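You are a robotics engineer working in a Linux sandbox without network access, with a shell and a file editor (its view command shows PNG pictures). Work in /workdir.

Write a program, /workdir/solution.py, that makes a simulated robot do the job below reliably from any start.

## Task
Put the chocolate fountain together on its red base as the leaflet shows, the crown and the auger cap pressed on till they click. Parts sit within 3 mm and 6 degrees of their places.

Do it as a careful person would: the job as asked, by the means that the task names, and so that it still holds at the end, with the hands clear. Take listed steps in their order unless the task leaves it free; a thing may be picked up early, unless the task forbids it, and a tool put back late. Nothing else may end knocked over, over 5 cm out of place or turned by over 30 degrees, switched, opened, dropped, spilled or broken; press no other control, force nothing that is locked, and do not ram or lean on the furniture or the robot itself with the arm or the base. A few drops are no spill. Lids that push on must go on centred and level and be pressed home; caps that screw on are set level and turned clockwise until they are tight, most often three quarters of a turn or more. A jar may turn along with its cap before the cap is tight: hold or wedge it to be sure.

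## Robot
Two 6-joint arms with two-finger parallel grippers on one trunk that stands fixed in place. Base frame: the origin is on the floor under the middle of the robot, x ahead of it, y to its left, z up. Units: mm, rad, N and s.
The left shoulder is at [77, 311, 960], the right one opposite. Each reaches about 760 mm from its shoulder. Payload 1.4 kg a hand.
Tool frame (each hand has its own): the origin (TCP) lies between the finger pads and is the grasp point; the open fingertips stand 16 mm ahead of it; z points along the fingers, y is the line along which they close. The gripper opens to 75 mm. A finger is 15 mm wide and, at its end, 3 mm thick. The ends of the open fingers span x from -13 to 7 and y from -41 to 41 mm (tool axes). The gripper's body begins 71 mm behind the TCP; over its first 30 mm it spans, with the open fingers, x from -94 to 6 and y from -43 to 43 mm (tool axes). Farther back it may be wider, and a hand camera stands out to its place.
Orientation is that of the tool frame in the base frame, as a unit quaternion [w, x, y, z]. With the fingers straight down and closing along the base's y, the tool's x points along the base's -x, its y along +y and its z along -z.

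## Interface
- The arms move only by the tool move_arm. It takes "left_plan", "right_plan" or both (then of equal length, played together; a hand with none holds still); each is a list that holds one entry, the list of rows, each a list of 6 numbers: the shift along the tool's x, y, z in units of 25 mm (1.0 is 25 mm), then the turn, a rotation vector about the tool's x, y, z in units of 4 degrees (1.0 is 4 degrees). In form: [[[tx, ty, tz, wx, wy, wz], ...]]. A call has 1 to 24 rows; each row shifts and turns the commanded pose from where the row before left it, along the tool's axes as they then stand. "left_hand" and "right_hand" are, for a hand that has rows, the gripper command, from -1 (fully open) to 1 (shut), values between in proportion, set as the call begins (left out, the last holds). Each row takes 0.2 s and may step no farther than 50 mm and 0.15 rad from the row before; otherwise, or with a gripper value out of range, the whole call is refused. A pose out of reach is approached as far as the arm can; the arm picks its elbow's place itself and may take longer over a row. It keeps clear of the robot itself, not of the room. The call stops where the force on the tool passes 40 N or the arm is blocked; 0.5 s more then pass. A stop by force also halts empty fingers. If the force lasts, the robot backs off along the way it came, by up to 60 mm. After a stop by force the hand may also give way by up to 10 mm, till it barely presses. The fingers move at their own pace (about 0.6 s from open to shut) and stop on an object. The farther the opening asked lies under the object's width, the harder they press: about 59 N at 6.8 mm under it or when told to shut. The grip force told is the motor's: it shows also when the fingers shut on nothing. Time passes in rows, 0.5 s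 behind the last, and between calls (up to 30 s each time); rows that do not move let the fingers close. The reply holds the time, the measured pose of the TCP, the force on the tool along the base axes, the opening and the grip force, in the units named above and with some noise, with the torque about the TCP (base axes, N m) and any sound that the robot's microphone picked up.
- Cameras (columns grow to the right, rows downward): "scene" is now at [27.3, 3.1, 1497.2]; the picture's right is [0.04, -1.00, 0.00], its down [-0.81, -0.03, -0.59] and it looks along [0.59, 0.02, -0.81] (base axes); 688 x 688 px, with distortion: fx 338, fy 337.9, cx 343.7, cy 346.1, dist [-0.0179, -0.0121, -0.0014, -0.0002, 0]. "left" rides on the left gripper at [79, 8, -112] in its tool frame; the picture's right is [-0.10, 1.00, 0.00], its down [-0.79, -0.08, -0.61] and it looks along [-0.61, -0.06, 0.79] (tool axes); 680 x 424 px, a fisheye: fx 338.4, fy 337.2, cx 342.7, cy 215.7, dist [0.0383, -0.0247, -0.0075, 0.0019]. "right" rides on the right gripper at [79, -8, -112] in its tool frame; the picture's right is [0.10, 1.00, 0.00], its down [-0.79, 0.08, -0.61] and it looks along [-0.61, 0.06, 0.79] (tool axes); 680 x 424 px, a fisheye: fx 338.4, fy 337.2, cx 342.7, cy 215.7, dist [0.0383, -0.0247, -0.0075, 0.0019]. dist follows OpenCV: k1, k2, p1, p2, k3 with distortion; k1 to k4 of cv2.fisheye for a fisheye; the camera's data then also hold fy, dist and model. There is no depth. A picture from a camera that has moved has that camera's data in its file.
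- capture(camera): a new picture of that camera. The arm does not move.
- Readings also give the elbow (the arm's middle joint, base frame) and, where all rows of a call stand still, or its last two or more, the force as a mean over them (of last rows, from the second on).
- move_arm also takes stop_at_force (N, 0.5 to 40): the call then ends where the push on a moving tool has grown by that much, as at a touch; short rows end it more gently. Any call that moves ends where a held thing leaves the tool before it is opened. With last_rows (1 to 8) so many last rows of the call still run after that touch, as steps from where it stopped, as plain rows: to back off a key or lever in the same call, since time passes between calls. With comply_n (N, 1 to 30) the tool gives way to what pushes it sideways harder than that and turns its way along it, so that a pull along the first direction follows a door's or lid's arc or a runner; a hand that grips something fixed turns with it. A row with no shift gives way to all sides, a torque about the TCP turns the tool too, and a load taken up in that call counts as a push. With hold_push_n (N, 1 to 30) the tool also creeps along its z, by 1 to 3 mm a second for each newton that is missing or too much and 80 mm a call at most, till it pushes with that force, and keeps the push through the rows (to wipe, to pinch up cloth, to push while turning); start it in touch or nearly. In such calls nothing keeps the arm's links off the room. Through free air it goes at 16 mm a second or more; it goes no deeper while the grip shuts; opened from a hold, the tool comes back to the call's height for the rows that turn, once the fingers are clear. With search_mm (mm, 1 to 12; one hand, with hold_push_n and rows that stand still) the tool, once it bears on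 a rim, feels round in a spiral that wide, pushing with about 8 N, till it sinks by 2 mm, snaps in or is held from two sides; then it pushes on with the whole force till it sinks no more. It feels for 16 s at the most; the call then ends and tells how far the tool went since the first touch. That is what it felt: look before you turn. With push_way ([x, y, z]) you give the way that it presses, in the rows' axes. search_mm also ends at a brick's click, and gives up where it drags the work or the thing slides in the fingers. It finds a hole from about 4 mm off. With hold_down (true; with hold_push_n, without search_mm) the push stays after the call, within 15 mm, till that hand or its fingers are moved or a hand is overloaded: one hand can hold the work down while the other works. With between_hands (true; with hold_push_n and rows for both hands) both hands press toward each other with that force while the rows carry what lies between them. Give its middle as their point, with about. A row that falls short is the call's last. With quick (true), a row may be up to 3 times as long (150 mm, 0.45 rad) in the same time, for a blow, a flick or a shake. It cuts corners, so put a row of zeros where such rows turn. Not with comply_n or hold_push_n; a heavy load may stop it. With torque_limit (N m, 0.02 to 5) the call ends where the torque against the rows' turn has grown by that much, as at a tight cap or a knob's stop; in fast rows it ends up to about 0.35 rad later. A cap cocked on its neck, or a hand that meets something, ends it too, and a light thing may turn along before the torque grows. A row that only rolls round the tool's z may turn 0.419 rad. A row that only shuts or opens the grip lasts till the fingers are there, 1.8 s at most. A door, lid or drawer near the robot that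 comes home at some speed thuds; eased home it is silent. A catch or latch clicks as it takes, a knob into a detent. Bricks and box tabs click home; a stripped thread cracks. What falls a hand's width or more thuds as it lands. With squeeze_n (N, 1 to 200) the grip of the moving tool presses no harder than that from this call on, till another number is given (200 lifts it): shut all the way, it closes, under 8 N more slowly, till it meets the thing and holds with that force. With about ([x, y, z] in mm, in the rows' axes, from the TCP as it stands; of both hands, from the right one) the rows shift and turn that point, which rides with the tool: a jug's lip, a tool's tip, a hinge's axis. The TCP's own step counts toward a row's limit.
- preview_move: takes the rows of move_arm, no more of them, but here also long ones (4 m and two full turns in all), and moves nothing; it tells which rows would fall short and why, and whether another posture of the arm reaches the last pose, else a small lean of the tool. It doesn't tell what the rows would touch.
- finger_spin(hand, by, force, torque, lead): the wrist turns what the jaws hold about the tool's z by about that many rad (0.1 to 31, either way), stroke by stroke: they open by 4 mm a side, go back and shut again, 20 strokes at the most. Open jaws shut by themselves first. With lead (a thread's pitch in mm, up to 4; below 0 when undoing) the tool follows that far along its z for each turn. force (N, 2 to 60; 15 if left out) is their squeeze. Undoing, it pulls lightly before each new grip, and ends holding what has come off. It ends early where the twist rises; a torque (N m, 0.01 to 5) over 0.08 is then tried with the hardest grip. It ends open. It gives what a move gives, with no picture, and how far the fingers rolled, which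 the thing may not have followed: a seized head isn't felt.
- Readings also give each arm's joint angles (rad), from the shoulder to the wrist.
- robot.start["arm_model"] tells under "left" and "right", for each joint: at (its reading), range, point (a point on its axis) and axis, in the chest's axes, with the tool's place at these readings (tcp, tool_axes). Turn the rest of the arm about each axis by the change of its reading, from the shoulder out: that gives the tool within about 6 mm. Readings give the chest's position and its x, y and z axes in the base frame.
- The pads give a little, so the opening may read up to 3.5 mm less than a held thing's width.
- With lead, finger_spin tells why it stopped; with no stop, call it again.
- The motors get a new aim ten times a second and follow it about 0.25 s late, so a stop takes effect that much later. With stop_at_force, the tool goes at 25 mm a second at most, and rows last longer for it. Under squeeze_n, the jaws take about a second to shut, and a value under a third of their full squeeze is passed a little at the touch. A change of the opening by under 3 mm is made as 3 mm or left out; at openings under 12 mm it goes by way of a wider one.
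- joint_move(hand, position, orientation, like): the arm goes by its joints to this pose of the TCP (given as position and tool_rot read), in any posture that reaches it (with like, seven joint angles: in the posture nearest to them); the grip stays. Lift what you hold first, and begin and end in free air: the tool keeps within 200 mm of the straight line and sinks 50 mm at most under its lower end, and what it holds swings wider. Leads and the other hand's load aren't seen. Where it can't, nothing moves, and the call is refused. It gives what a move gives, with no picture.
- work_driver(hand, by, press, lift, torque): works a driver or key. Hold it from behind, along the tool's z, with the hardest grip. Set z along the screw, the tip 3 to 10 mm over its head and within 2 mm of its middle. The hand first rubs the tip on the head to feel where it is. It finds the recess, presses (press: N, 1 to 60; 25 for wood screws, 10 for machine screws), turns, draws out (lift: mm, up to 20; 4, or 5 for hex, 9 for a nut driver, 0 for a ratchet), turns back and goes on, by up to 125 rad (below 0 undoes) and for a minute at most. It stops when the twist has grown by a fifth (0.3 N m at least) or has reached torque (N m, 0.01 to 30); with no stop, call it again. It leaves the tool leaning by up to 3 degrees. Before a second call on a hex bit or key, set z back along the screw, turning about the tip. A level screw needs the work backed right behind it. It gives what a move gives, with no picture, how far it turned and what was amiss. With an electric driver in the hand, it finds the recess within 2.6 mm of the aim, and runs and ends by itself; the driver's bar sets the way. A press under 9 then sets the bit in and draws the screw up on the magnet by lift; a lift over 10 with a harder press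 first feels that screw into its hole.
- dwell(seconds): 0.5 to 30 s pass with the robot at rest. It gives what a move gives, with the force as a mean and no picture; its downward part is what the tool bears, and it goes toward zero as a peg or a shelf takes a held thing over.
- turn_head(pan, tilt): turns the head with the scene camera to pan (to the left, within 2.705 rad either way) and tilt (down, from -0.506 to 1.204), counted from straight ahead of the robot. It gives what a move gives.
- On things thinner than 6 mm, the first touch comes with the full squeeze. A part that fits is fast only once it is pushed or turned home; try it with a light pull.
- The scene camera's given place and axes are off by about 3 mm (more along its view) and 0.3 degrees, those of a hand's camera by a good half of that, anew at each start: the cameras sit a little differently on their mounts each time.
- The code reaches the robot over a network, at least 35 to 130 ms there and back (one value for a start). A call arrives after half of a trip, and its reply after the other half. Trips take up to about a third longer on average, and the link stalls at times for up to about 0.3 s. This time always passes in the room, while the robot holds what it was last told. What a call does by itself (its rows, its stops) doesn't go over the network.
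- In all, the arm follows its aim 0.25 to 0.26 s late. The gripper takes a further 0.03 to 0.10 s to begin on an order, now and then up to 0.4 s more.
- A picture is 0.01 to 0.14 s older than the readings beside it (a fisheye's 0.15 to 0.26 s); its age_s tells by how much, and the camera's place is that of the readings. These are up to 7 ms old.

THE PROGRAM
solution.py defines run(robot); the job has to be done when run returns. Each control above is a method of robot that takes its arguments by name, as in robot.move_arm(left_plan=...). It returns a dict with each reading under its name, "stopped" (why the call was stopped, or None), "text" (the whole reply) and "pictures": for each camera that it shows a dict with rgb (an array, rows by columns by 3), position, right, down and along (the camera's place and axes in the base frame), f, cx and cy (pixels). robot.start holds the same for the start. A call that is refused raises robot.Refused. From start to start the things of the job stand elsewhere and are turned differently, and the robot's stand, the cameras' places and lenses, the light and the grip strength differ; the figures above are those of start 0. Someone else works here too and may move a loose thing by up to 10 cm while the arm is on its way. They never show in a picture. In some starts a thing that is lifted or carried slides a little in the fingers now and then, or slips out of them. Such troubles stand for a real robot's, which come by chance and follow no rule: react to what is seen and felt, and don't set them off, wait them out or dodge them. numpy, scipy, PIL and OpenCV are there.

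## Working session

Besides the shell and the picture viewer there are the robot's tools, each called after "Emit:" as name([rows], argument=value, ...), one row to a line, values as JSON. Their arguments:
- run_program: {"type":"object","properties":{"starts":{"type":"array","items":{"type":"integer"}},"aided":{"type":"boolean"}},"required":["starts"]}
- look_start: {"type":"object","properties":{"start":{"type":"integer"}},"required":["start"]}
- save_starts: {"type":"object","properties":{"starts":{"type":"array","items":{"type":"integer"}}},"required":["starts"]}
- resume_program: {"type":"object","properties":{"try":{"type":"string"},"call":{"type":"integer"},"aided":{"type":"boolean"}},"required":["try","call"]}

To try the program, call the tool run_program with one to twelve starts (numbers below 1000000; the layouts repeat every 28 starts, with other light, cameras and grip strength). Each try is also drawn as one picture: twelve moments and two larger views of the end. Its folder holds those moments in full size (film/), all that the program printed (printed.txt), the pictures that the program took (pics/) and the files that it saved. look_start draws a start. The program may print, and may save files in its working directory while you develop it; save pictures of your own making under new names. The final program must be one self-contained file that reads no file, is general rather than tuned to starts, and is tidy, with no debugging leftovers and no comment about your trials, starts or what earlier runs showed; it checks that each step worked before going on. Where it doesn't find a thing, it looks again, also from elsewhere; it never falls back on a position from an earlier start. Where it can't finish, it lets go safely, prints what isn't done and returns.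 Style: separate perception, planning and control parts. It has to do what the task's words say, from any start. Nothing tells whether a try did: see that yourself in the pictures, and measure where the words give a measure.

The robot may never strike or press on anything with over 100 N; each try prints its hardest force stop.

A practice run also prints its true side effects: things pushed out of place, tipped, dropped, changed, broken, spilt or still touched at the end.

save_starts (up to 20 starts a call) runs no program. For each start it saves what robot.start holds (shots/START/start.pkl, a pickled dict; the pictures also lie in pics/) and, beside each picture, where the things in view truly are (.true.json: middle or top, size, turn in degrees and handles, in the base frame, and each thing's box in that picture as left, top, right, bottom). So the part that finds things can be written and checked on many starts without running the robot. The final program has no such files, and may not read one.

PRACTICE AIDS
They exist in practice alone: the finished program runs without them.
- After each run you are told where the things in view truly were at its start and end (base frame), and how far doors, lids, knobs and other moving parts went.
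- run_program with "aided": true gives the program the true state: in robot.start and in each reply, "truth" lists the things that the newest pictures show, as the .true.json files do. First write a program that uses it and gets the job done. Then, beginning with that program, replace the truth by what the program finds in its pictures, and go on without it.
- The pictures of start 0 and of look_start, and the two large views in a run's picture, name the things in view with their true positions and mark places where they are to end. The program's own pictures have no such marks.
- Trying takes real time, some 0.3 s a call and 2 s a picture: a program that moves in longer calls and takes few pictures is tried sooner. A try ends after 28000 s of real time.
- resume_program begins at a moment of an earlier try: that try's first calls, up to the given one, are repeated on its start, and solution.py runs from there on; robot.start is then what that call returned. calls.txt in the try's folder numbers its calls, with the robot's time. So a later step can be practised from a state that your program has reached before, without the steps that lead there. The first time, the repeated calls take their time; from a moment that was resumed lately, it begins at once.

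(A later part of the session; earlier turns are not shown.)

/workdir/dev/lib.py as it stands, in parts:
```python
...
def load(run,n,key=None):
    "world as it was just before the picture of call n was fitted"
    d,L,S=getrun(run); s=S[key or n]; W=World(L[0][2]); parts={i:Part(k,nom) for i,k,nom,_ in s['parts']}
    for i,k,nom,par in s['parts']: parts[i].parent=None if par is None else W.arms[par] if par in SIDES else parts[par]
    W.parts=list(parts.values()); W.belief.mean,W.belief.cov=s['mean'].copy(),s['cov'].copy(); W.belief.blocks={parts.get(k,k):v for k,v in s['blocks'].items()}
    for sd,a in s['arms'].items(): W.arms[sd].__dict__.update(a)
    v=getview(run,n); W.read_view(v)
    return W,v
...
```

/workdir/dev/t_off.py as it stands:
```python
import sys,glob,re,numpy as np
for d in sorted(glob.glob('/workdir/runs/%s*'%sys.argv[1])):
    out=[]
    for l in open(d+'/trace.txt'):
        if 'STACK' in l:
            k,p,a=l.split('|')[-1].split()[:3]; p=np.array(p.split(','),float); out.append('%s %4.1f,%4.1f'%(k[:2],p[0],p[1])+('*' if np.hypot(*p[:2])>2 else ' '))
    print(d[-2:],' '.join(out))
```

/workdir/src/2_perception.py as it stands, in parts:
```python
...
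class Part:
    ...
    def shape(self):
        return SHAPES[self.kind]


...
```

Emit:
run_program(starts=[46,50,49,37,38,40,42,43,44,47,51,53])

```text
start 46: the program ran to its end; ended at 1011 s after 736 calls; force stops 0; side effects: none; picture: runs/018_start46/film.png
truly, at the start (base frame, mm): fountain base middle [440.0, 64.0, 772.0], turned -90.0 degrees; fountain basin middle [490.0, 245.0, 745.0], turned -91.0 degrees; fountain auger middle [521.0, -66.0, 819.0], turned -62.0 degrees; fountain tower middle [462.0, -183.0, 797.0], turned 72.0 degrees; large tier middle [322.0, 305.0, 743.0], turned -165.0 degrees; tier spacer middle [294.0, 111.0, 738.0], turned 59.0 degrees; medium tier middle [415.0, -89.0, 743.0], turned -98.0 degrees; tier spacer middle [292.0, 4.0, 738.0], turned -89.0 degrees; small tier middle [282.0, -177.0, 743.0], turned 143.0 degrees; fountain crown middle [274.0, -74.0, 742.0], turned -66.0 degrees; auger cap middle [549.0, 31.0, 742.0], turned -55.0 degrees; pump plunger middle [410.0, 413.0, 774.0], turned -90.0 degrees; peg stand middle [521.0, -66.0, 741.0], turned -62.0 degrees; pump spring middle [300.0, 433.0, 768.0], turned -90.0 degrees; pump barrel middle [500.0, 413.0, 794.0], turned -90.0 degrees; small parts board middle [300.0, 463.0, 742.0], turned -90.0 degrees
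truly, at the end (base frame, mm): fountain base middle [440.0, 64.0, 772.0], turned -90.0 degrees; fountain basin middle [441.0, 65.0, 803.0], turned -147.0 degrees; fountain auger middle [442.0, 65.0, 881.0], turned -59.0 degrees; fountain tower middle [441.0, 65.0, 869.0], turned 88.0 degrees; large tier middle [441.0, 64.0, 849.0], turned -163.0 degrees; medium tier middle [441.0, 65.0, 880.0], turned -121.0 degrees; small tier middle [441.0, 65.0, 911.0], turned 173.0 degrees; fountain crown middle [441.0, 65.0, 938.0], turned -99.0 degrees; auger cap middle [444.0, 67.0, 961.0], turned -47.0 degrees; pump spring middle [300.0, 433.0, 768.0], turned -90.0 degrees; valve ball middle [300.0, 493.0, 749.0], turned -90.0 degrees; pump plunger middle [410.0, 413.0, 774.0], turned -90.0 degrees; green tea towel middle [377.0, -408.0, 747.0], its own corners [[356.0, -319.0, 731.0], [315.0, -375.0, 731.0], [450.0, -487.0, 731.0], [475.0, -361.0, 732.0]], 27% lying open; small parts board middle [300.0, 463.0, 742.0], turned -90.0 degrees; pump barrel middle [500.0, 413.0, 794.0], turned -90.0 degrees; spout head middle [438.0, 498.0, 747.0], turned -90.0 degrees
Trouble: the left arm stopped short: stopped in row 4 (left hand): the held thing left the tool; the commanded pose is now the measured one
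The fountain is together.
wall 1050 cpu 85

start 50: the program ran to its end; ended at 852 s after 651 calls; force stops 0; side effects: none; picture: runs/018_start50/film.png
truly, at the start (base frame, mm): fountain base middle [417.0, 43.0, 772.0], turned -84.0 degrees; fountain basin middle [462.0, 239.0, 745.0], turned -92.0 degrees; fountain auger middle [544.0, -215.0, 819.0], turned -85.0 degrees; fountain tower middle [532.0, -122.0, 797.0], turned 52.0 degrees; large tier middle [276.0, 240.0, 743.0], turned 98.0 degrees; tier spacer middle [277.0, 85.0, 738.0], turned -176.0 degrees; medium tier middle [423.0, -122.0, 743.0], turned 114.0 degrees; tier spacer middle [238.0, -52.0, 738.0], turned -138.0 degrees; small tier middle [400.0, -280.0, 743.0], turned 12.0 degrees; fountain crown middle [281.0, -171.0, 742.0], turned -40.0 degrees; auger cap middle [558.0, 73.0, 742.0], turned 74.0 degrees; peg stand middle [544.0, -215.0, 741.0], turned -85.0 degrees; green tea towel middle [377.0, -458.0, 747.0], its own corners [[356.0, -369.0, 731.0], [315.0, -425.0, 731.0], [450.0, -537.0, 731.0], [475.0, -411.0, 732.0]], 27% lying open; pump spring middle [300.0, 383.0, 768.0], turned -90.0 degrees; pump plunger middle [410.0, 363.0, 774.0], turned -90.0 degrees; orange napkin middle [600.0, -431.0, 748.0], its own corners [[635.0, -424.0, 731.0], [678.0, -464.0, 738.0], [665.0, -472.0, 734.0], [519.0, -329.0, 731.0]], 23% lying open
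truly, at the end (base frame, mm): fountain base middle [418.0, 43.0, 772.0], turned -84.0 degrees; fountain basin middle [418.0, 42.0, 803.0], turned -163.0 degrees; fountain auger middle [418.0, 43.0, 881.0], turned -50.0 degrees; fountain tower middle [419.0, 43.0, 869.0], turned 77.0 degrees; large tier middle [418.0, 43.0, 849.0], turned 80.0 degrees; medium tier middle [419.0, 43.0, 880.0], turned 120.0 degrees; small tier middle [418.0, 43.0, 912.0], turned 36.0 degrees; fountain crown middle [419.0, 43.0, 938.0], turned -15.0 degrees; auger cap middle [418.0, 43.0, 961.0], turned 80.0 degrees; pump spring middle [300.0, 383.0, 768.0], turned -90.0 degrees; valve ball middle [300.0, 443.0, 749.0], turned -90.0 degrees; green tea towel middle [377.0, -458.0, 747.0], its own corners [[356.0, -369.0, 731.0], [315.0, -425.0, 731.0], [450.0, -537.0, 731.0], [475.0, -411.0, 732.0]], 27% lying open; small parts board middle [300.0, 413.0, 742.0], turned -90.0 degrees; pump plunger middle [410.0, 363.0, 774.0], turned -90.0 degrees; sauce crock middle [410.0, 573.0, 782.0], turned -90.0 degrees; spout head middle [438.0, 447.0, 747.0], turned -90.0 degrees
The fountain is together.
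wall 881 cpu 72

start 49: the program ran to its end; ended at 983 s after 746 calls; force stops 0; side effects: none; picture: runs/018_start49/film.png
truly, at the start (base frame, mm): fountain base middle [398.0, 39.0, 772.0], turned -86.0 degrees; fountain basin middle [430.0, 229.0, 745.0], turned -92.0 degrees; fountain auger middle [527.0, -222.0, 819.0], turned -94.0 degrees; fountain tower middle [416.0, -241.0, 797.0], turned 100.0 degrees; large tier middle [236.0, 188.0, 743.0], turned -174.0 degrees; tier spacer middle [227.0, 300.0, 738.0], turned 140.0 degrees; medium tier middle [382.0, -143.0, 743.0], turned -162.0 degrees; tier spacer middle [260.0, -49.0, 738.0], turned 107.0 degrees; small tier middle [254.0, -254.0, 743.0], turned 15.0 degrees; fountain crown middle [275.0, 44.0, 742.0], turned 79.0 degrees; auger cap middle [230.0, -184.0, 742.0], turned 9.0 degrees; peg stand middle [527.0, -222.0, 741.0], turned -94.0 degrees; green tea towel middle [327.0, -458.0, 747.0], its own corners [[306.0, -369.0, 731.0], [265.0, -425.0, 731.0], [400.0, -537.0, 731.0], [425.0, -411.0, 732.0]], 27% lying open; orange napkin middle [550.0, -431.0, 748.0], its own corners [[585.0, -424.0, 731.0], [628.0, -464.0, 738.0], [615.0, -472.0, 734.0], [469.0, -329.0, 731.0]], 23% lying open; leaflet middle [639.0, 37.0, 863.0], turned -89.0 degrees; pump plunger middle [360.0, 363.0, 774.0], turned -90.0 degrees
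truly, at the end (base frame, mm): fountain base middle [398.0, 39.0, 772.0], turned -86.0 degrees; fountain basin middle [398.0, 40.0, 803.0], turned -87.0 degrees; fountain auger middle [399.0, 41.0, 881.0], turned -83.0 degrees; fountain tower middle [398.0, 40.0, 869.0], turned 108.0 degrees; large tier middle [398.0, 40.0, 849.0], turned 126.0 degrees; medium tier middle [399.0, 41.0, 880.0], turned -180.0 degrees; small tier middle [398.0, 41.0, 911.0], turned 52.0 degrees; fountain crown middle [398.0, 40.0, 938.0], turned 2.0 degrees; auger cap middle [401.0, 42.0, 961.0], turned 52.0 degrees; pump spring middle [250.0, 383.0, 768.0], turned -90.0 degrees; green tea towel middle [327.0, -458.0, 747.0], its own corners [[306.0, -369.0, 731.0], [265.0, -425.0, 731.0], [400.0, -537.0, 731.0], [425.0, -411.0, 732.0]], 27% lying open; pump plunger middle [360.0, 363.0, 774.0], turned -90.0 degrees; valve ball middle [250.0, 443.0, 749.0], turned -90.0 degrees; pump barrel middle [450.0, 362.0, 794.0], turned -90.0 degrees; sauce crock middle [360.0, 573.0, 782.0], turned -90.0 degrees; spout head middle [388.0, 447.0, 747.0], turned -90.0 degrees
Trouble: the crown is not where it was
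The fountain is together.
wall 1056 cpu 110

start 37: the program ran to its end; ended at 890 s after 669 calls; force stops 0; side effects: none; picture: runs/018_start37/film.png
truly, at the start (base frame, mm): fountain base middle [487.0, 82.0, 772.0], turned 14.0 degrees; fountain basin middle [521.0, 274.0, 745.0], turned -83.0 degrees; fountain auger middle [584.0, -118.0, 819.0], turned -92.0 degrees; fountain tower middle [511.0, -158.0, 797.0], turned -17.0 degrees; large tier middle [329.0, 311.0, 743.0], turned -104.0 degrees; tier spacer middle [295.0, 116.0, 738.0], turned -133.0 degrees; medium tier middle [475.0, -67.0, 743.0], turned -90.0 degrees; tier spacer middle [326.0, -169.0, 738.0], turned 7.0 degrees; small tier middle [409.0, -175.0, 743.0], turned -165.0 degrees; fountain crown middle [379.0, -72.0, 742.0], turned -73.0 degrees; auger cap middle [369.0, 119.0, 742.0], turned -66.0 degrees; green tea towel middle [427.0, -408.0, 747.0], its own corners [[406.0, -319.0, 731.0], [365.0, -375.0, 731.0], [500.0, -487.0, 731.0], [525.0, -361.0, 732.0]], 27% lying open; pump spring middle [350.0, 433.0, 768.0], turned -90.0 degrees; pump plunger middle [460.0, 413.0, 774.0], turned -90.0 degrees; small parts board middle [350.0, 463.0, 742.0], turned -90.0 degrees; pump barrel middle [550.0, 412.0, 794.0], turned -90.0 degrees
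truly, at the end (base frame, mm): fountain base middle [487.0, 82.0, 772.0], turned 14.0 degrees; fountain basin middle [487.0, 82.0, 803.0], turned -136.0 degrees; fountain auger middle [487.0, 82.0, 881.0], turned -92.0 degrees; fountain tower middle [488.0, 83.0, 869.0], turned 17.0 degrees; large tier middle [488.0, 83.0, 849.0], turned -104.0 degrees; medium tier middle [487.0, 83.0, 880.0], turned -134.0 degrees; small tier middle [487.0, 83.0, 911.0], turned -158.0 degrees; fountain crown middle [488.0, 83.0, 938.0], turned -61.0 degrees; auger cap middle [487.0, 82.0, 961.0], turned -30.0 degrees; pump spring middle [350.0, 433.0, 768.0], turned -90.0 degrees; valve ball middle [350.0, 493.0, 749.0], turned -90.0 degrees; small parts board middle [350.0, 463.0, 742.0], turned -90.0 degrees; pump plunger middle [460.0, 413.0, 774.0], turned -90.0 degrees; green tea towel middle [427.0, -408.0, 747.0], its own corners [[406.0, -319.0, 731.0], [365.0, -375.0, 731.0], [500.0, -487.0, 731.0], [525.0, -361.0, 732.0]], 27% lying open; pump barrel middle [550.0, 412.0, 794.0], turned -90.0 degrees; spout head middle [488.0, 497.0, 747.0], turned -90.0 degrees
Trouble: the tower has slid in the fingers
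The fountain is together.
wall 932 cpu 74

start 38: the program ran to its end; ended at 865 s after 678 calls; force stops 0; side effects: none; picture: runs/018_start38/film.png
truly, at the start (base frame, mm): fountain base middle [544.0, -18.0, 772.0], turned 162.0 degrees; fountain basin middle [575.0, 178.0, 745.0], turned -91.0 degrees; fountain auger middle [618.0, -256.0, 819.0], turned -84.0 degrees; fountain tower middle [498.0, -275.0, 797.0], turned -34.0 degrees; large tier middle [402.0, 182.0, 743.0], turned -63.0 degrees; tier spacer middle [401.0, -65.0, 738.0], turned 81.0 degrees; medium tier middle [525.0, -167.0, 743.0], turned -90.0 degrees; tier spacer middle [386.0, 8.0, 738.0], turned 123.0 degrees; small tier middle [378.0, -269.0, 743.0], turned -62.0 degrees; fountain crown middle [400.0, -163.0, 742.0], turned 60.0 degrees; auger cap middle [557.0, -315.0, 742.0], turned -171.0 degrees; pump spring middle [400.0, 333.0, 768.0], turned -90.0 degrees; valve ball middle [400.0, 393.0, 749.0], turned -90.0 degrees; small parts board middle [400.0, 363.0, 742.0], turned -90.0 degrees; pump plunger middle [510.0, 313.0, 774.0], turned -90.0 degrees; sauce crock middle [510.0, 523.0, 782.0], turned -90.0 degrees
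truly, at the end (base frame, mm): fountain base middle [544.0, -18.0, 772.0], turned 162.0 degrees; fountain basin middle [545.0, -18.0, 803.0], turned -115.0 degrees; fountain auger middle [544.0, -18.0, 881.0], turned -18.0 degrees; fountain tower middle [546.0, -18.0, 869.0], turned -28.0 degrees; large tier middle [545.0, -18.0, 849.0], turned -69.0 degrees; medium tier middle [545.0, -18.0, 880.0], turned -102.0 degrees; small tier middle [546.0, -18.0, 911.0], turned -44.0 degrees; fountain crown middle [546.0, -18.0, 938.0], turned 65.0 degrees; auger cap middle [544.0, -18.0, 961.0], turned -118.0 degrees; pump spring middle [400.0, 333.0, 768.0], turned -90.0 degrees; valve ball middle [400.0, 393.0, 749.0], turned -90.0 degrees; small parts board middle [400.0, 363.0, 742.0], turned -90.0 degrees; sauce crock middle [510.0, 523.0, 782.0], turned -90.0 degrees; green tea towel middle [477.0, -508.0, 747.0], its own corners [[456.0, -419.0, 731.0], [415.0, -475.0, 731.0], [550.0, -586.0, 731.0], [575.0, -461.0, 732.0]], 27% lying open; pump plunger middle [510.0, 313.0, 774.0], turned -90.0 degrees; spout head middle [538.0, 398.0, 747.0], turned -90.0 degrees
The fountain is together.
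wall 950 cpu 66

start 40: the program ran to its end; ended at 845 s after 677 calls; force stops 0; side effects: none; picture: runs/018_start40/film.png
truly, at the start (base frame, mm): fountain base middle [543.0, -18.0, 772.0], turned -89.0 degrees; fountain basin middle [578.0, 166.0, 745.0], turned -87.0 degrees; fountain auger middle [597.0, -228.0, 819.0], turned -102.0 degrees; fountain tower middle [526.0, -259.0, 797.0], turned -87.0 degrees; large tier middle [397.0, 184.0, 743.0], turned -166.0 degrees; tier spacer middle [380.0, -125.0, 738.0], turned 24.0 degrees; medium tier middle [488.0, -157.0, 743.0], turned 6.0 degrees; tier spacer middle [412.0, 1.0, 738.0], turned 130.0 degrees; small tier middle [428.0, -286.0, 743.0], turned -88.0 degrees; fountain crown middle [313.0, -229.0, 742.0], turned 151.0 degrees; auger cap middle [572.0, -316.0, 742.0], turned -135.0 degrees; pump spring middle [400.0, 333.0, 768.0], turned -90.0 degrees; valve ball middle [400.0, 393.0, 749.0], turned -90.0 degrees; small parts board middle [400.0, 363.0, 742.0], turned -90.0 degrees; peg stand middle [597.0, -228.0, 741.0], turned -102.0 degrees; sauce crock middle [510.0, 523.0, 782.0], turned -90.0 degrees
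truly, at the end (base frame, mm): fountain base middle [544.0, -18.0, 772.0], turned -89.0 degrees; fountain basin middle [544.0, -18.0, 803.0], turned -100.0 degrees; fountain auger middle [544.0, -18.0, 881.0], turned -58.0 degrees; fountain tower middle [544.0, -18.0, 869.0], turned -40.0 degrees; large tier middle [543.0, -18.0, 849.0], turned -172.0 degrees; medium tier middle [543.0, -17.0, 880.0], turned 59.0 degrees; small tier middle [543.0, -18.0, 912.0], turned 23.0 degrees; fountain crown middle [544.0, -18.0, 938.0], turned 170.0 degrees; auger cap middle [544.0, -18.0, 961.0], turned -88.0 degrees; pump spring middle [400.0, 333.0, 768.0], turned -90.0 degrees; valve ball middle [400.0, 393.0, 749.0], turned -90.0 degrees; small parts board middle [400.0, 363.0, 742.0], turned -90.0 degrees; sauce crock middle [510.0, 523.0, 782.0], turned -90.0 degrees; green tea towel middle [477.0, -508.0, 747.0], its own corners [[456.0, -419.0, 731.0], [415.0, -475.0, 731.0], [550.0, -587.0, 731.0], [575.0, -461.0, 732.0]], 27% lying open; pump plunger middle [510.0, 313.0, 774.0], turned -90.0 degrees; spout head middle [538.0, 397.0, 747.0], turned -90.0 degrees
The fountain is together.
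wall 936 cpu 66

start 42: the program ran to its end; ended at 880 s after 664 calls; force stops 0; side effects: none; picture: runs/018_start42/film.png
truly, at the start (base frame, mm): fountain base middle [520.0, 91.0, 772.0], turned 94.0 degrees; fountain basin middle [547.0, 266.0, 745.0], turned -90.0 degrees; fountain auger middle [583.0, -141.0, 819.0], turned -80.0 degrees; fountain tower middle [457.0, -204.0, 797.0], turned 170.0 degrees; large tier middle [357.0, 285.0, 743.0], turned -160.0 degrees; tier spacer middle [299.0, 146.0, 738.0], turned -117.0 degrees; medium tier middle [467.0, -76.0, 743.0], turned -3.0 degrees; tier spacer middle [327.0, 65.0, 738.0], turned -146.0 degrees; small tier middle [345.0, -121.0, 743.0], turned 161.0 degrees; fountain crown middle [367.0, -14.0, 742.0], turned 82.0 degrees; auger cap middle [582.0, -54.0, 742.0], turned -120.0 degrees; pump spring middle [350.0, 433.0, 768.0], turned -90.0 degrees; pump plunger middle [460.0, 413.0, 774.0], turned -90.0 degrees; pump barrel middle [550.0, 413.0, 794.0], turned -90.0 degrees; small parts board middle [350.0, 463.0, 742.0], turned -90.0 degrees; peg stand middle [583.0, -141.0, 741.0], turned -80.0 degrees
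truly, at the end (base frame, mm): fountain base middle [520.0, 91.0, 772.0], turned 94.0 degrees; fountain basin middle [520.0, 91.0, 803.0], turned -138.0 degrees; fountain auger middle [521.0, 92.0, 881.0], turned -18.0 degrees; large tier middle [520.0, 91.0, 849.0], turned -140.0 degrees; medium tier middle [521.0, 91.0, 880.0], turned 11.0 degrees; small tier middle [520.0, 92.0, 912.0], turned 179.0 degrees; fountain crown middle [521.0, 91.0, 938.0], turned 88.0 degrees; auger cap middle [522.0, 94.0, 960.0], turned -96.0 degrees; pump spring middle [350.0, 433.0, 768.0], turned -90.0 degrees; valve ball middle [350.0, 493.0, 749.0], turned -90.0 degrees; small parts board middle [350.0, 463.0, 742.0], turned -90.0 degrees; pump plunger middle [460.0, 413.0, 774.0], turned -90.0 degrees; green tea towel middle [427.0, -408.0, 747.0], its own corners [[406.0, -319.0, 731.0], [365.0, -375.0, 731.0], [500.0, -486.0, 731.0], [525.0, -361.0, 732.0]], 27% lying open; pump barrel middle [550.0, 413.0, 794.0], turned -90.0 degrees; sauce crock middle [460.0, 623.0, 782.0], turned -90.0 degrees; spout head middle [488.0, 498.0, 747.0], turned -90.0 degrees
The fountain is together.
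wall 951 cpu 67

start 43: the program ran to its end; ended at 874 s after 685 calls; force stops 0; side effects: none; picture: runs/018_start43/film.png
truly, at the start (base frame, mm): fountain base middle [539.0, -15.0, 772.0], turned -80.0 degrees; fountain basin middle [508.0, 172.0, 745.0], turned -89.0 degrees; fountain auger middle [554.0, -270.0, 819.0], turned -83.0 degrees; fountain tower middle [685.0, -280.0, 797.0], turned 94.0 degrees; large tier middle [336.0, 177.0, 743.0], turned -67.0 degrees; tier spacer middle [345.0, 28.0, 738.0], turned 139.0 degrees; medium tier middle [489.0, -171.0, 743.0], turned -78.0 degrees; tier spacer middle [347.0, -80.0, 738.0], turned -175.0 degrees; small tier middle [446.0, -300.0, 743.0], turned -22.0 degrees; fountain crown middle [323.0, -177.0, 742.0], turned -157.0 degrees; auger cap middle [366.0, -245.0, 742.0], turned -45.0 degrees; pump spring middle [350.0, 333.0, 768.0], turned -90.0 degrees; peg stand middle [554.0, -270.0, 741.0], turned -83.0 degrees; pump plunger middle [460.0, 313.0, 774.0], turned -90.0 degrees; small parts board middle [350.0, 363.0, 742.0], turned -90.0 degrees; green tea towel middle [427.0, -508.0, 747.0], its own corners [[406.0, -419.0, 731.0], [365.0, -475.0, 731.0], [500.0, -587.0, 731.0], [525.0, -461.0, 732.0]], 27% lying open
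truly, at the end (base frame, mm): fountain base middle [539.0, -15.0, 772.0], turned -80.0 degrees; fountain basin middle [540.0, -15.0, 803.0], turned -89.0 degrees; fountain auger middle [540.0, -15.0, 881.0], turned -48.0 degrees; fountain tower middle [541.0, -15.0, 869.0], turned 120.0 degrees; large tier middle [540.0, -16.0, 849.0], turned -80.0 degrees; medium tier middle [541.0, -15.0, 880.0], turned -96.0 degrees; small tier middle [540.0, -15.0, 912.0], turned 96.0 degrees; fountain crown middle [541.0, -15.0, 938.0], turned -145.0 degrees; auger cap middle [540.0, -15.0, 961.0], turned -32.0 degrees; valve ball middle [350.0, 393.0, 749.0], turned -90.0 degrees; pump spring middle [350.0, 333.0, 768.0], turned -90.0 degrees; sauce crock middle [460.0, 523.0, 782.0], turned -90.0 degrees; green tea towel middle [427.0, -508.0, 747.0], its own corners [[406.0, -419.0, 731.0], [365.0, -475.0, 731.0], [500.0, -587.0, 731.0], [525.0, -461.0, 732.0]], 27% lying open; small parts board middle [350.0, 363.0, 742.0], turned -90.0 degrees; pump plunger middle [460.0, 313.0, 774.0], turned -90.0 degrees; spout head middle [488.0, 397.0, 747.0], turned -90.0 degrees
The fountain is together.
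wall 978 cpu 65

start 44: the program ran to its end; ended at 853 s after 677 calls; force stops 0; side effects: none; picture: runs/018_start44/film.png
truly, at the start (base frame, mm): fountain base middle [555.0, 85.0, 772.0], turned 109.0 degrees; fountain basin middle [580.0, 267.0, 745.0], turned -90.0 degrees; fountain auger middle [650.0, -175.0, 819.0], turned -102.0 degrees; fountain tower middle [455.0, -172.0, 797.0], turned -76.0 degrees; large tier middle [420.0, 334.0, 743.0], turned -179.0 degrees; tier spacer middle [400.0, 108.0, 738.0], turned 172.0 degrees; medium tier middle [521.0, -74.0, 743.0], turned -97.0 degrees; tier spacer middle [374.0, 187.0, 738.0], turned -147.0 degrees; small tier middle [368.0, -151.0, 743.0], turned 30.0 degrees; fountain crown middle [373.0, -39.0, 742.0], turned 103.0 degrees; auger cap middle [620.0, -87.0, 742.0], turned -176.0 degrees; pump spring middle [400.0, 433.0, 768.0], turned -90.0 degrees; green tea towel middle [477.0, -408.0, 747.0], its own corners [[456.0, -319.0, 731.0], [415.0, -375.0, 731.0], [550.0, -487.0, 731.0], [575.0, -361.0, 732.0]], 27% lying open; pump plunger middle [510.0, 413.0, 774.0], turned -90.0 degrees; small parts board middle [400.0, 463.0, 742.0], turned -90.0 degrees; peg stand middle [650.0, -175.0, 741.0], turned -102.0 degrees
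truly, at the end (base frame, mm): fountain base middle [555.0, 85.0, 772.0], turned 109.0 degrees; fountain basin middle [555.0, 84.0, 803.0], turned -144.0 degrees; fountain auger middle [555.0, 85.0, 881.0], turned -60.0 degrees; fountain tower middle [555.0, 85.0, 869.0], turned -64.0 degrees; large tier middle [555.0, 85.0, 849.0], turned 98.0 degrees; medium tier middle [555.0, 84.0, 880.0], turned -102.0 degrees; small tier middle [555.0, 85.0, 912.0], turned 48.0 degrees; fountain crown middle [555.0, 85.0, 938.0], turned 115.0 degrees; auger cap middle [555.0, 85.0, 961.0], turned 172.0 degrees; pump spring middle [400.0, 433.0, 768.0], turned -90.0 degrees; valve ball middle [400.0, 493.0, 749.0], turned -90.0 degrees; small parts board middle [400.0, 463.0, 742.0], turned -90.0 degrees; green tea towel middle [477.0, -408.0, 747.0], its own corners [[456.0, -319.0, 731.0], [415.0, -375.0, 731.0], [550.0, -487.0, 731.0], [575.0, -361.0, 732.0]], 27% lying open; pump plunger middle [510.0, 413.0, 774.0], turned -90.0 degrees; sauce crock middle [510.0, 623.0, 782.0], turned -90.0 degrees; pump barrel middle [600.0, 412.0, 794.0], turned -90.0 degrees
The fountain is together.
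wall 924 cpu 64

start 47: the program ran to its end; ended at 911 s after 730 calls; force stops 0; side effects: none; picture: runs/018_start47/film.png
truly, at the start (base frame, mm): fountain base middle [494.0, 42.0, 772.0], turned -94.0 degrees; fountain basin middle [521.0, 224.0, 745.0], turned -89.0 degrees; fountain auger middle [573.0, -236.0, 819.0], turned -93.0 degrees; fountain tower middle [326.0, -203.0, 797.0], turned 94.0 degrees; large tier middle [342.0, 213.0, 743.0], turned 174.0 degrees; tier spacer middle [304.0, 14.0, 738.0], turned -132.0 degrees; medium tier middle [500.0, -110.0, 743.0], turned -91.0 degrees; tier spacer middle [312.0, 105.0, 738.0], turned -175.0 degrees; small tier middle [426.0, -232.0, 743.0], turned -7.0 degrees; fountain crown middle [394.0, -78.0, 742.0], turned -177.0 degrees; auger cap middle [598.0, -51.0, 742.0], turned 175.0 degrees; pump spring middle [350.0, 383.0, 768.0], turned -90.0 degrees; pump plunger middle [460.0, 363.0, 774.0], turned -90.0 degrees; small parts board middle [350.0, 413.0, 742.0], turned -90.0 degrees; pump barrel middle [550.0, 362.0, 794.0], turned -90.0 degrees; valve ball middle [350.0, 443.0, 749.0], turned -90.0 degrees
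truly, at the end (base frame, mm): fountain base middle [494.0, 42.0, 772.0], turned -94.0 degrees; fountain basin middle [495.0, 42.0, 803.0], turned -125.0 degrees; fountain auger middle [494.0, 42.0, 881.0], turned -52.0 degrees; fountain tower middle [495.0, 42.0, 869.0], turned 123.0 degrees; large tier middle [494.0, 42.0, 849.0], turned -179.0 degrees; medium tier middle [495.0, 42.0, 880.0], turned -141.0 degrees; small tier middle [495.0, 42.0, 912.0], turned -7.0 degrees; fountain crown middle [495.0, 42.0, 938.0], turned 153.0 degrees; auger cap middle [494.0, 42.0, 961.0], turned -161.0 degrees; pump spring middle [350.0, 383.0, 768.0], turned -90.0 degrees; valve ball middle [350.0, 443.0, 749.0], turned -90.0 degrees; small parts board middle [350.0, 413.0, 742.0], turned -90.0 degrees; green tea towel middle [427.0, -458.0, 747.0], its own corners [[406.0, -369.0, 731.0], [365.0, -425.0, 731.0], [500.0, -537.0, 731.0], [525.0, -411.0, 732.0]], 27% lying open; pump plunger middle [460.0, 363.0, 774.0], turned -90.0 degrees; sauce crock middle [460.0, 573.0, 782.0], turned -90.0 degrees; spout head middle [488.0, 447.0, 747.0], turned -90.0 degrees
Trouble: the right arm stopped short: stopped in row 5 (right hand): the held thing left the tool; the commanded pose is now the measured one
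The fountain is together.
wall 1014 cpu 77

start 51: the program ran to its end; ended at 907 s after 691 calls; force stops 0; side effects: none; picture: runs/018_start51/film.png
truly, at the start (base frame, mm): fountain base middle [458.0, 78.0, 772.0], turned -80.0 degrees; fountain basin middle [480.0, 268.0, 745.0], turned -90.0 degrees; fountain auger middle [524.0, -92.0, 819.0], turned -85.0 degrees; fountain tower middle [279.0, -130.0, 797.0], turned -133.0 degrees; large tier middle [301.0, 278.0, 743.0], turned -63.0 degrees; tier spacer middle [334.0, 38.0, 738.0], turned 72.0 degrees; medium tier middle [434.0, -122.0, 743.0], turned 89.0 degrees; tier spacer middle [287.0, 104.0, 738.0], turned -180.0 degrees; small tier middle [297.0, -221.0, 743.0], turned 109.0 degrees; fountain crown middle [283.0, -44.0, 742.0], turned -79.0 degrees; auger cap middle [575.0, -191.0, 742.0], turned 177.0 degrees; peg stand middle [524.0, -92.0, 741.0], turned -85.0 degrees; green tea towel middle [377.0, -408.0, 747.0], its own corners [[356.0, -319.0, 731.0], [315.0, -375.0, 731.0], [450.0, -487.0, 731.0], [475.0, -361.0, 732.0]], 27% lying open; pump spring middle [300.0, 433.0, 768.0], turned -90.0 degrees; pump plunger middle [410.0, 413.0, 774.0], turned -90.0 degrees; leaflet middle [680.0, 99.0, 863.0], turned -89.0 degrees
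truly, at the end (base frame, mm): fountain base middle [459.0, 78.0, 772.0], turned -80.0 degrees; fountain basin middle [459.0, 78.0, 803.0], turned -149.0 degrees; fountain auger middle [459.0, 78.0, 880.0], turned -89.0 degrees; fountain tower middle [459.0, 77.0, 869.0], turned -94.0 degrees; large tier middle [459.0, 78.0, 849.0], turned -64.0 degrees; medium tier middle [460.0, 77.0, 880.0], turned 150.0 degrees; small tier middle [459.0, 77.0, 912.0], turned -173.0 degrees; fountain crown middle [459.0, 77.0, 938.0], turned -122.0 degrees; auger cap middle [459.0, 78.0, 960.0], turned -135.0 degrees; pump spring middle [300.0, 433.0, 768.0], turned -90.0 degrees; valve ball middle [300.0, 493.0, 749.0], turned -90.0 degrees; pump plunger middle [410.0, 413.0, 774.0], turned -90.0 degrees; green tea towel middle [377.0, -408.0, 747.0], its own corners [[356.0, -319.0, 731.0], [315.0, -375.0, 731.0], [450.0, -487.0, 731.0], [475.0, -361.0, 732.0]], 27% lying open; small parts board middle [300.0, 463.0, 742.0], turned -90.0 degrees; pump barrel middle [500.0, 413.0, 794.0], turned -90.0 degrees; spout head middle [438.0, 498.0, 747.0], turned -90.0 degrees
The fountain is together.
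wall 994 cpu 73

start 53: the program ran to its end; ended at 900 s after 693 calls; force stops 0; side effects: none; picture: runs/018_start53/film.png
truly, at the start (base frame, mm): fountain base middle [494.0, -18.0, 772.0], turned -109.0 degrees; fountain basin middle [567.0, 182.0, 745.0], turned -80.0 degrees; fountain auger middle [558.0, -280.0, 819.0], turned -69.0 degrees; fountain tower middle [643.0, -82.0, 797.0], turned -176.0 degrees; large tier middle [390.0, 159.0, 743.0], turned -98.0 degrees; tier spacer middle [319.0, 34.0, 738.0], turned -132.0 degrees; medium tier middle [476.0, -171.0, 743.0], turned -91.0 degrees; tier spacer middle [343.0, -52.0, 738.0], turned 29.0 degrees; small tier middle [348.0, -274.0, 743.0], turned 157.0 degrees; fountain crown middle [368.0, -178.0, 742.0], turned -67.0 degrees; auger cap middle [468.0, -283.0, 742.0], turned -144.0 degrees; peg stand middle [558.0, -280.0, 741.0], turned -69.0 degrees; green tea towel middle [477.0, -508.0, 747.0], its own corners [[456.0, -419.0, 731.0], [415.0, -475.0, 731.0], [550.0, -587.0, 731.0], [575.0, -461.0, 732.0]], 27% lying open; pump spring middle [400.0, 333.0, 768.0], turned -90.0 degrees; small parts board middle [400.0, 363.0, 742.0], turned -90.0 degrees; pump plunger middle [510.0, 313.0, 774.0], turned -90.0 degrees
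truly, at the end (base frame, mm): fountain base middle [494.0, -18.0, 772.0], turned -109.0 degrees; fountain basin middle [494.0, -18.0, 803.0], turned -122.0 degrees; fountain auger middle [494.0, -18.0, 881.0], turned -20.0 degrees; fountain tower middle [495.0, -18.0, 869.0], turned 177.0 degrees; large tier middle [495.0, -18.0, 849.0], turned -83.0 degrees; medium tier middle [496.0, -18.0, 880.0], turned -111.0 degrees; small tier middle [495.0, -18.0, 912.0], turned 180.0 degrees; fountain crown middle [495.0, -18.0, 938.0], turned -107.0 degrees; auger cap middle [494.0, -18.0, 961.0], turned -68.0 degrees; valve ball middle [400.0, 393.0, 749.0], turned -90.0 degrees; pump spring middle [400.0, 333.0, 768.0], turned -90.0 degrees; small parts board middle [400.0, 363.0, 742.0], turned -90.0 degrees; sauce crock middle [510.0, 523.0, 782.0], turned -90.0 degrees; green tea towel middle [477.0, -508.0, 747.0], its own corners [[456.0, -419.0, 731.0], [415.0, -475.0, 731.0], [550.0, -587.0, 731.0], [575.0, -461.0, 732.0]], 27% lying open; pump plunger middle [510.0, 313.0, 774.0], turned -90.0 degrees; spout head middle [538.0, 397.0, 747.0], turned -90.0 degrees
Trouble: the crown is not where it was
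The fountain is together.
wall 995 cpu 72
```

```bash
cd /workdir/dev; python3 t_off.py 018; cd ../runs; for d in 018_*; do echo -n "${d: -2} "; grep STACK $d/trace.txt | sed -n '2p' | sed 's/.*| aug//; s/ t=.*//' | tr '\n' ' '; grep -A2 "MOUNT auger" $d/trace.txt | sed -n 2p | awk '{printf "%s; ",$3}'; done; echo; for n in 46 42; do sed -n '/MOUNT cap/,$p' 018_start$n/trace.txt | sed -n '/threaded/,/STACK/p' | cut -c1-110; done
```

```text
37 bs -0.2,-0.6  au -0.0,-0.5  to  0.1,-0.6  la  1.0, 0.4  sp  0.6, 0.3  me  0.1, 0.6  sp  0.6,-0.1  sm -0.3, 0.1  cr  0.3,-0.1  ca  0.1,-0.7 
38 bs -0.2,-0.1  au  0.6,-0.5  to -0.1,-0.9  la  0.4,-0.2  sp  0.2,-0.4  me  0.6, 0.0  sp  0.9,-0.5  sm  0.7,-0.3  cr  0.8,-0.6  ca -0.6,-0.9 
40 bs  1.0,-0.7  au  0.3,-0.3  to  0.2,-1.3  la -0.1,-1.7  sp -0.1,-1.3  me  0.6,-0.5  sp  0.5,-0.9  sm  0.2,-0.5  cr  0.4,-0.7  ca -0.4,-1.5 
42 bs  0.4,-0.5  au  0.5,-0.5  to -0.3,-0.1  la -0.1, 0.4  sp  0.9, 0.4  me  0.7,-0.1  sp  0.6,-0.1  sm -0.4, 0.0  cr -0.1,-0.2  ca  0.9, 1.7 
43 bs  0.4, 0.0  au  0.5,-0.3  to -0.2,-0.4  la -0.1,-0.5  sp  0.5,-0.7  me -0.0,-0.5  sp  0.1,-0.8  sm -0.5,-1.0  cr -0.8,-0.7  ca -1.1,-0.7 
44 bs -0.1,-0.6  au  0.6,-0.3  to -0.3,-0.7  la -0.6, 0.0  sp  0.0,-0.7  me  0.6,-0.7  sp  0.4,-0.4  sm -0.0,-0.5  cr -0.0,-0.6  ca -0.1, 0.0 
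46 bs -0.5,-0.2  au  0.3, 0.1  to -0.4,-0.4  la -0.3, 0.3  sp  0.7, 1.3  me  0.1,-0.1  sp -0.5, 0.4  sm  0.2,-0.1  cr -0.1,-0.0  ca  1.7, 1.5*
47 bs  0.2,-0.1  au  0.4,-0.6  to  0.2, 0.1  la -0.5, 0.3  sp  1.1, 1.0  me  0.3, 0.7  sp  0.7, 0.3  sm -0.1, 0.6  cr  0.1, 0.6  ca -0.2, 0.3 
49 bs  0.2,-0.4  au  0.5,-0.2  to -0.1, 0.1  la -0.1,-0.1  sp  0.1, 0.5  me  0.1, 0.6  sp -0.7, 0.0  sm -0.4, 0.3  cr  0.3,-0.1  ca  1.2, 0.8 
50 bs  0.1,-1.1  au -0.4,-0.6  to -0.3,-0.9  la -0.2,-0.2  sp  0.1,-0.4  me  0.6, 0.5  sp -0.1,-0.5  sm  0.4,-0.6  cr  0.3,-0.8  ca -0.7,-0.5 
51 bs  0.3,-0.3  au -1.1, 0.2  to  0.2, 0.3  la  0.5, 1.0  sp  1.6,-0.3  me  0.5,-0.1  sp  0.5,-0.2  sm -0.4, 0.3  cr -0.2,-0.0  ca -0.4, 0.5 
53 bs -0.3,-0.2  au -0.2,-0.7  to -0.6,-0.9  la -0.1,-0.3  sp  0.8,-1.1  me  0.8,-0.1  sp  1.1, 0.2  sm  0.8, 0.5  cr  0.2,-0.2  ca -0.8,-0.2 
37  -0.0,-0.5,73.1 0.1 left; 38  0.6,-0.5,74.0 0.3 right; 40  0.3,-0.3,73.6 2.6 right; 42  0.5,-0.5,71.9 2.2 right; 43  0.5,-0.3,72.6 1.7 right; 44  0.6,-0.3,72.1 2.9 right; 46  0.3,0.1,71.5 2.0 left; 47  0.4,-0.6,73.9 0.1 right; 49  0.5,-0.2,73.5 0.4 right; 50  -0.4,-0.6,71.9 0.1 right; 51  -1.1,0.2,72.5 0.6 left; 53  -0.2,-0.7,73.6 0.2 right; 
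[711]  threaded
[712]   steer 5.0 h=220.3 off -0.3,0.3 ln 0.1,0.1 stall 0.0 lead -0.9,-2.6,-4.8 F 0,0,1
[713]   steer 4.0 h=219.3 off 1.4,-1.0 ln -0.3,0.4 stall 3.0 lead -2.2,-1.8,-7.9 F 0,-0,1
[714]   steer 4.0 h=219.2 off 4.1,-2.4 ln -1.3,1.0 stall 6.9 lead -5.8,0.4,-11.9 F 1,-0,3
[714]  sunk True
[715]   steer -4.9 h=219.0 off -0.3,1.4 ln -0.1,-0.3 stall 1.8 lead -5.5,-0.5,-6.8 F -0,0,-0
[716]   push 3 part 439.9,74.5,950.0 ln 0.3,0.6 lead -14.5,5.1,-24.8 F 0.3,-0.1,3.2
[717]   push 6 part 440.7,73.7,949.9 ln 0.0,0.7 lead -25.2,11.9,-41.3 F 1.0,-1.2,6.3
[718]   push 9 part 440.9,73.5,950.0 ln -0.0,0.7 lead -37.0,18.6,-57.0 F -0.1,-0.5,9.3
[719]    !! move_arm None ['heard: snap']
[719]   push 12 part 441.0,72.8,948.7 ln -0.1,1.0 lead -49.1,26.6,-70.1 F 0.4,0.4,11.4
[720]   push 0.0 part 440.6,73.3,948.8 ln 0.2,0.9 lead -5.5,-0.1,-6.1 F -0.4,-0.4,-2.2
[722]    see le cap:100
[722]    see ri cap:96
[722]   held 14.7,-0.3,17.1,48.9 gap 20.4 at 440.4,72.4,949.1
[723]   steer 0.0 h=219.7 off -1.5,1.0 ln 0.1,0.4 stall 0.4 lead -4.2,-1.2,-6.3 F 0,1,-0
[724]   steer 0.0 h=219.3 off -1.1,0.7 ln 0.4,0.2 stall 0.0 lead -3.3,-1.8,-6.0 F -1,0,-2
[725]   steer 0.0 h=219.1 off -0.6,0.3 ln 0.5,0.1 stall 0.0 lead -2.8,-2.0,-6.0 F -1,2,-2
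[727]    see le cap:90
[727]    see ri cap:92
[727]   held 14.7,-0.2,17.1,48.9 gap 20.4 at 441.2,70.4,949.1
[728]   steer 0.0 h=219.0 off -0.2,0.4 ln 0.5,-0.1 stall 0.0 lead -2.6,-1.9,-5.8 F -2,1,-1
[729]  grip left 38.0 gap 38.4 at 439.3,72.2,971.2 lead -2.6,-1.9,-5.8
[732]    see le cap:100
[732]    see ri cap:100
[732] STACK base 440.9,69.1,729.8 | sml 0.1,-0.1,168.8 0.0 | cro -0.4,0.0,197.0 0.4 | cap 1.7,1.5,219.2 1.1 t=
[640]  threaded
[641]   steer 4.7 h=218.7 off 0.2,0.6 ln 0.5,0.2 stall 0.0 lead 0.5,-0.1,4.6 F 2,2,1
[642]   steer 4.0 h=218.5 off 0.1,1.1 ln 0.1,-0.2 stall 3.7 lead 0.0,-0.5,0.9 F 2,2,2
[643]   steer 4.0 h=218.4 off 1.7,2.1 ln -0.6,-0.7 stall 7.6 lead -1.7,-2.2,-2.9 F 2,2,2
[643]  sunk True
[644]   steer -5.6 h=219.5 off -1.7,-1.8 ln 0.2,0.2 stall 3.1 lead 0.4,-0.9,1.6 F -2,-2,-1
[645]   push 3 part 520.3,94.2,949.0 ln 1.2,0.4 lead -8.7,-9.0,-19.2 F -6.6,-5.8,-0.5
[646]   push 6 part 519.3,93.1,949.3 ln 1.1,0.3 lead -16.6,-16.5,-40.2 F -3.3,-2.1,4.2
[647]   push 9 part 519.6,93.8,949.8 ln 1.0,0.2 lead -26.6,-24.7,-60.1 F 2.1,0.2,9.5
[648]    !! move_arm None ['heard: snap']
[648]   push 12 part 519.1,92.9,948.2 ln 1.0,0.4 lead -36.1,-33.3,-77.1 F 0.7,0.7,10.4
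[649]   push 0.0 part 520.4,93.8,949.0 ln 0.9,0.3 lead -1.6,-2.4,2.8 F 3.8,1.1,1.4
[651]    see ri cap:100
[651]    see le cap:84
[651]   held 13.2,0.5,18.3,47.4 gap 20.6 at 520.4,94.7,949.5
[652]   steer 0.0 h=219.4 off 1.0,0.4 ln 0.6,0.0 stall 0.0 lead -2.9,-2.7,3.1 F 3,2,-0
[653]   steer 0.0 h=219.6 off 0.3,-0.1 ln 0.3,-0.3 stall 0.2 lead -3.2,-2.4,3.0 F 2,2,1
[655]    see ri cap:100
[655]    see le cap:89
[655]   held 13.3,0.4,18.2,47.5 gap 20.6 at 519.1,93.5,949.3
[656]   steer 0.0 h=219.9 off 0.1,-0.3 ln 0.5,-0.2 stall 0.3 lead -3.5,-2.1,2.7 F 3,2,1
[657]  grip right 38.0 gap 37.7 at 515.7,89.5,970.7 lead -3.5,-2.1,2.7
[660]    see le cap:95
[660]    see ri cap:96
[660] STACK base 517.5,93.2,729.6 | sml -0.3,0.2,169.0 0.3 | cro -0.2,-0.3,196.9 0.5 | cap 0.9,1.7,219.1 0.9 t
```

```bash
cd /workdir/dev; python3 - <<'E'
import cv2,numpy as np
a=cv2.imread('../start0/pics/000_scene.png'); f=cv2.imread('../runs/018_start46/film.png'); print(a.shape,f.shape)
a=cv2.resize(a[170:470,120:600],None,fx=2,fy=2,interpolation=cv2.INTER_CUBIC); cv2.imwrite('a.png',a)
h=f.shape[0]; cv2.imwrite('b.png',f[int(h*0.55):])
E
ls ../runs/018_start46/film | head -20; python3 -c "
import json;d=json.load(open('/workdir/shots/0/pics/000_scene.true.json'));print([k for k in d]);print([t for t in d['things'] if t['name'] in('auger cap','fountain base')])"
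```

```text
(688, 688, 3) (1000, 1280, 3)
00_0s.png
01_51s.png
02_87s.png
03_132s.png
04_203s.png
05_301s.png
06_409s.png
07_539s.png
08_663s.png
09_793s.png
10_842s.png
11_1011s.png
['time_s', 'things']
[{'name': 'fountain base', 'centre': [582.0, 61.0, 772.0], 'size': [140.0, 140.0, 84.0], 'yaw': -101.0, 'tilt': 0, 'foot_top_z': [730.0, 814.0], 'box': [305, 319, 357, 368]}, {'name': 'auger cap', 'centre': [428.0, -13.0, 742.0], 'size': [22.0, 22.0, 25.0], 'yaw': -23.0, 'tilt': 0, 'foot_top_z': [730.0, 755.0], 'box': [352, 392, 361, 402]}]
```

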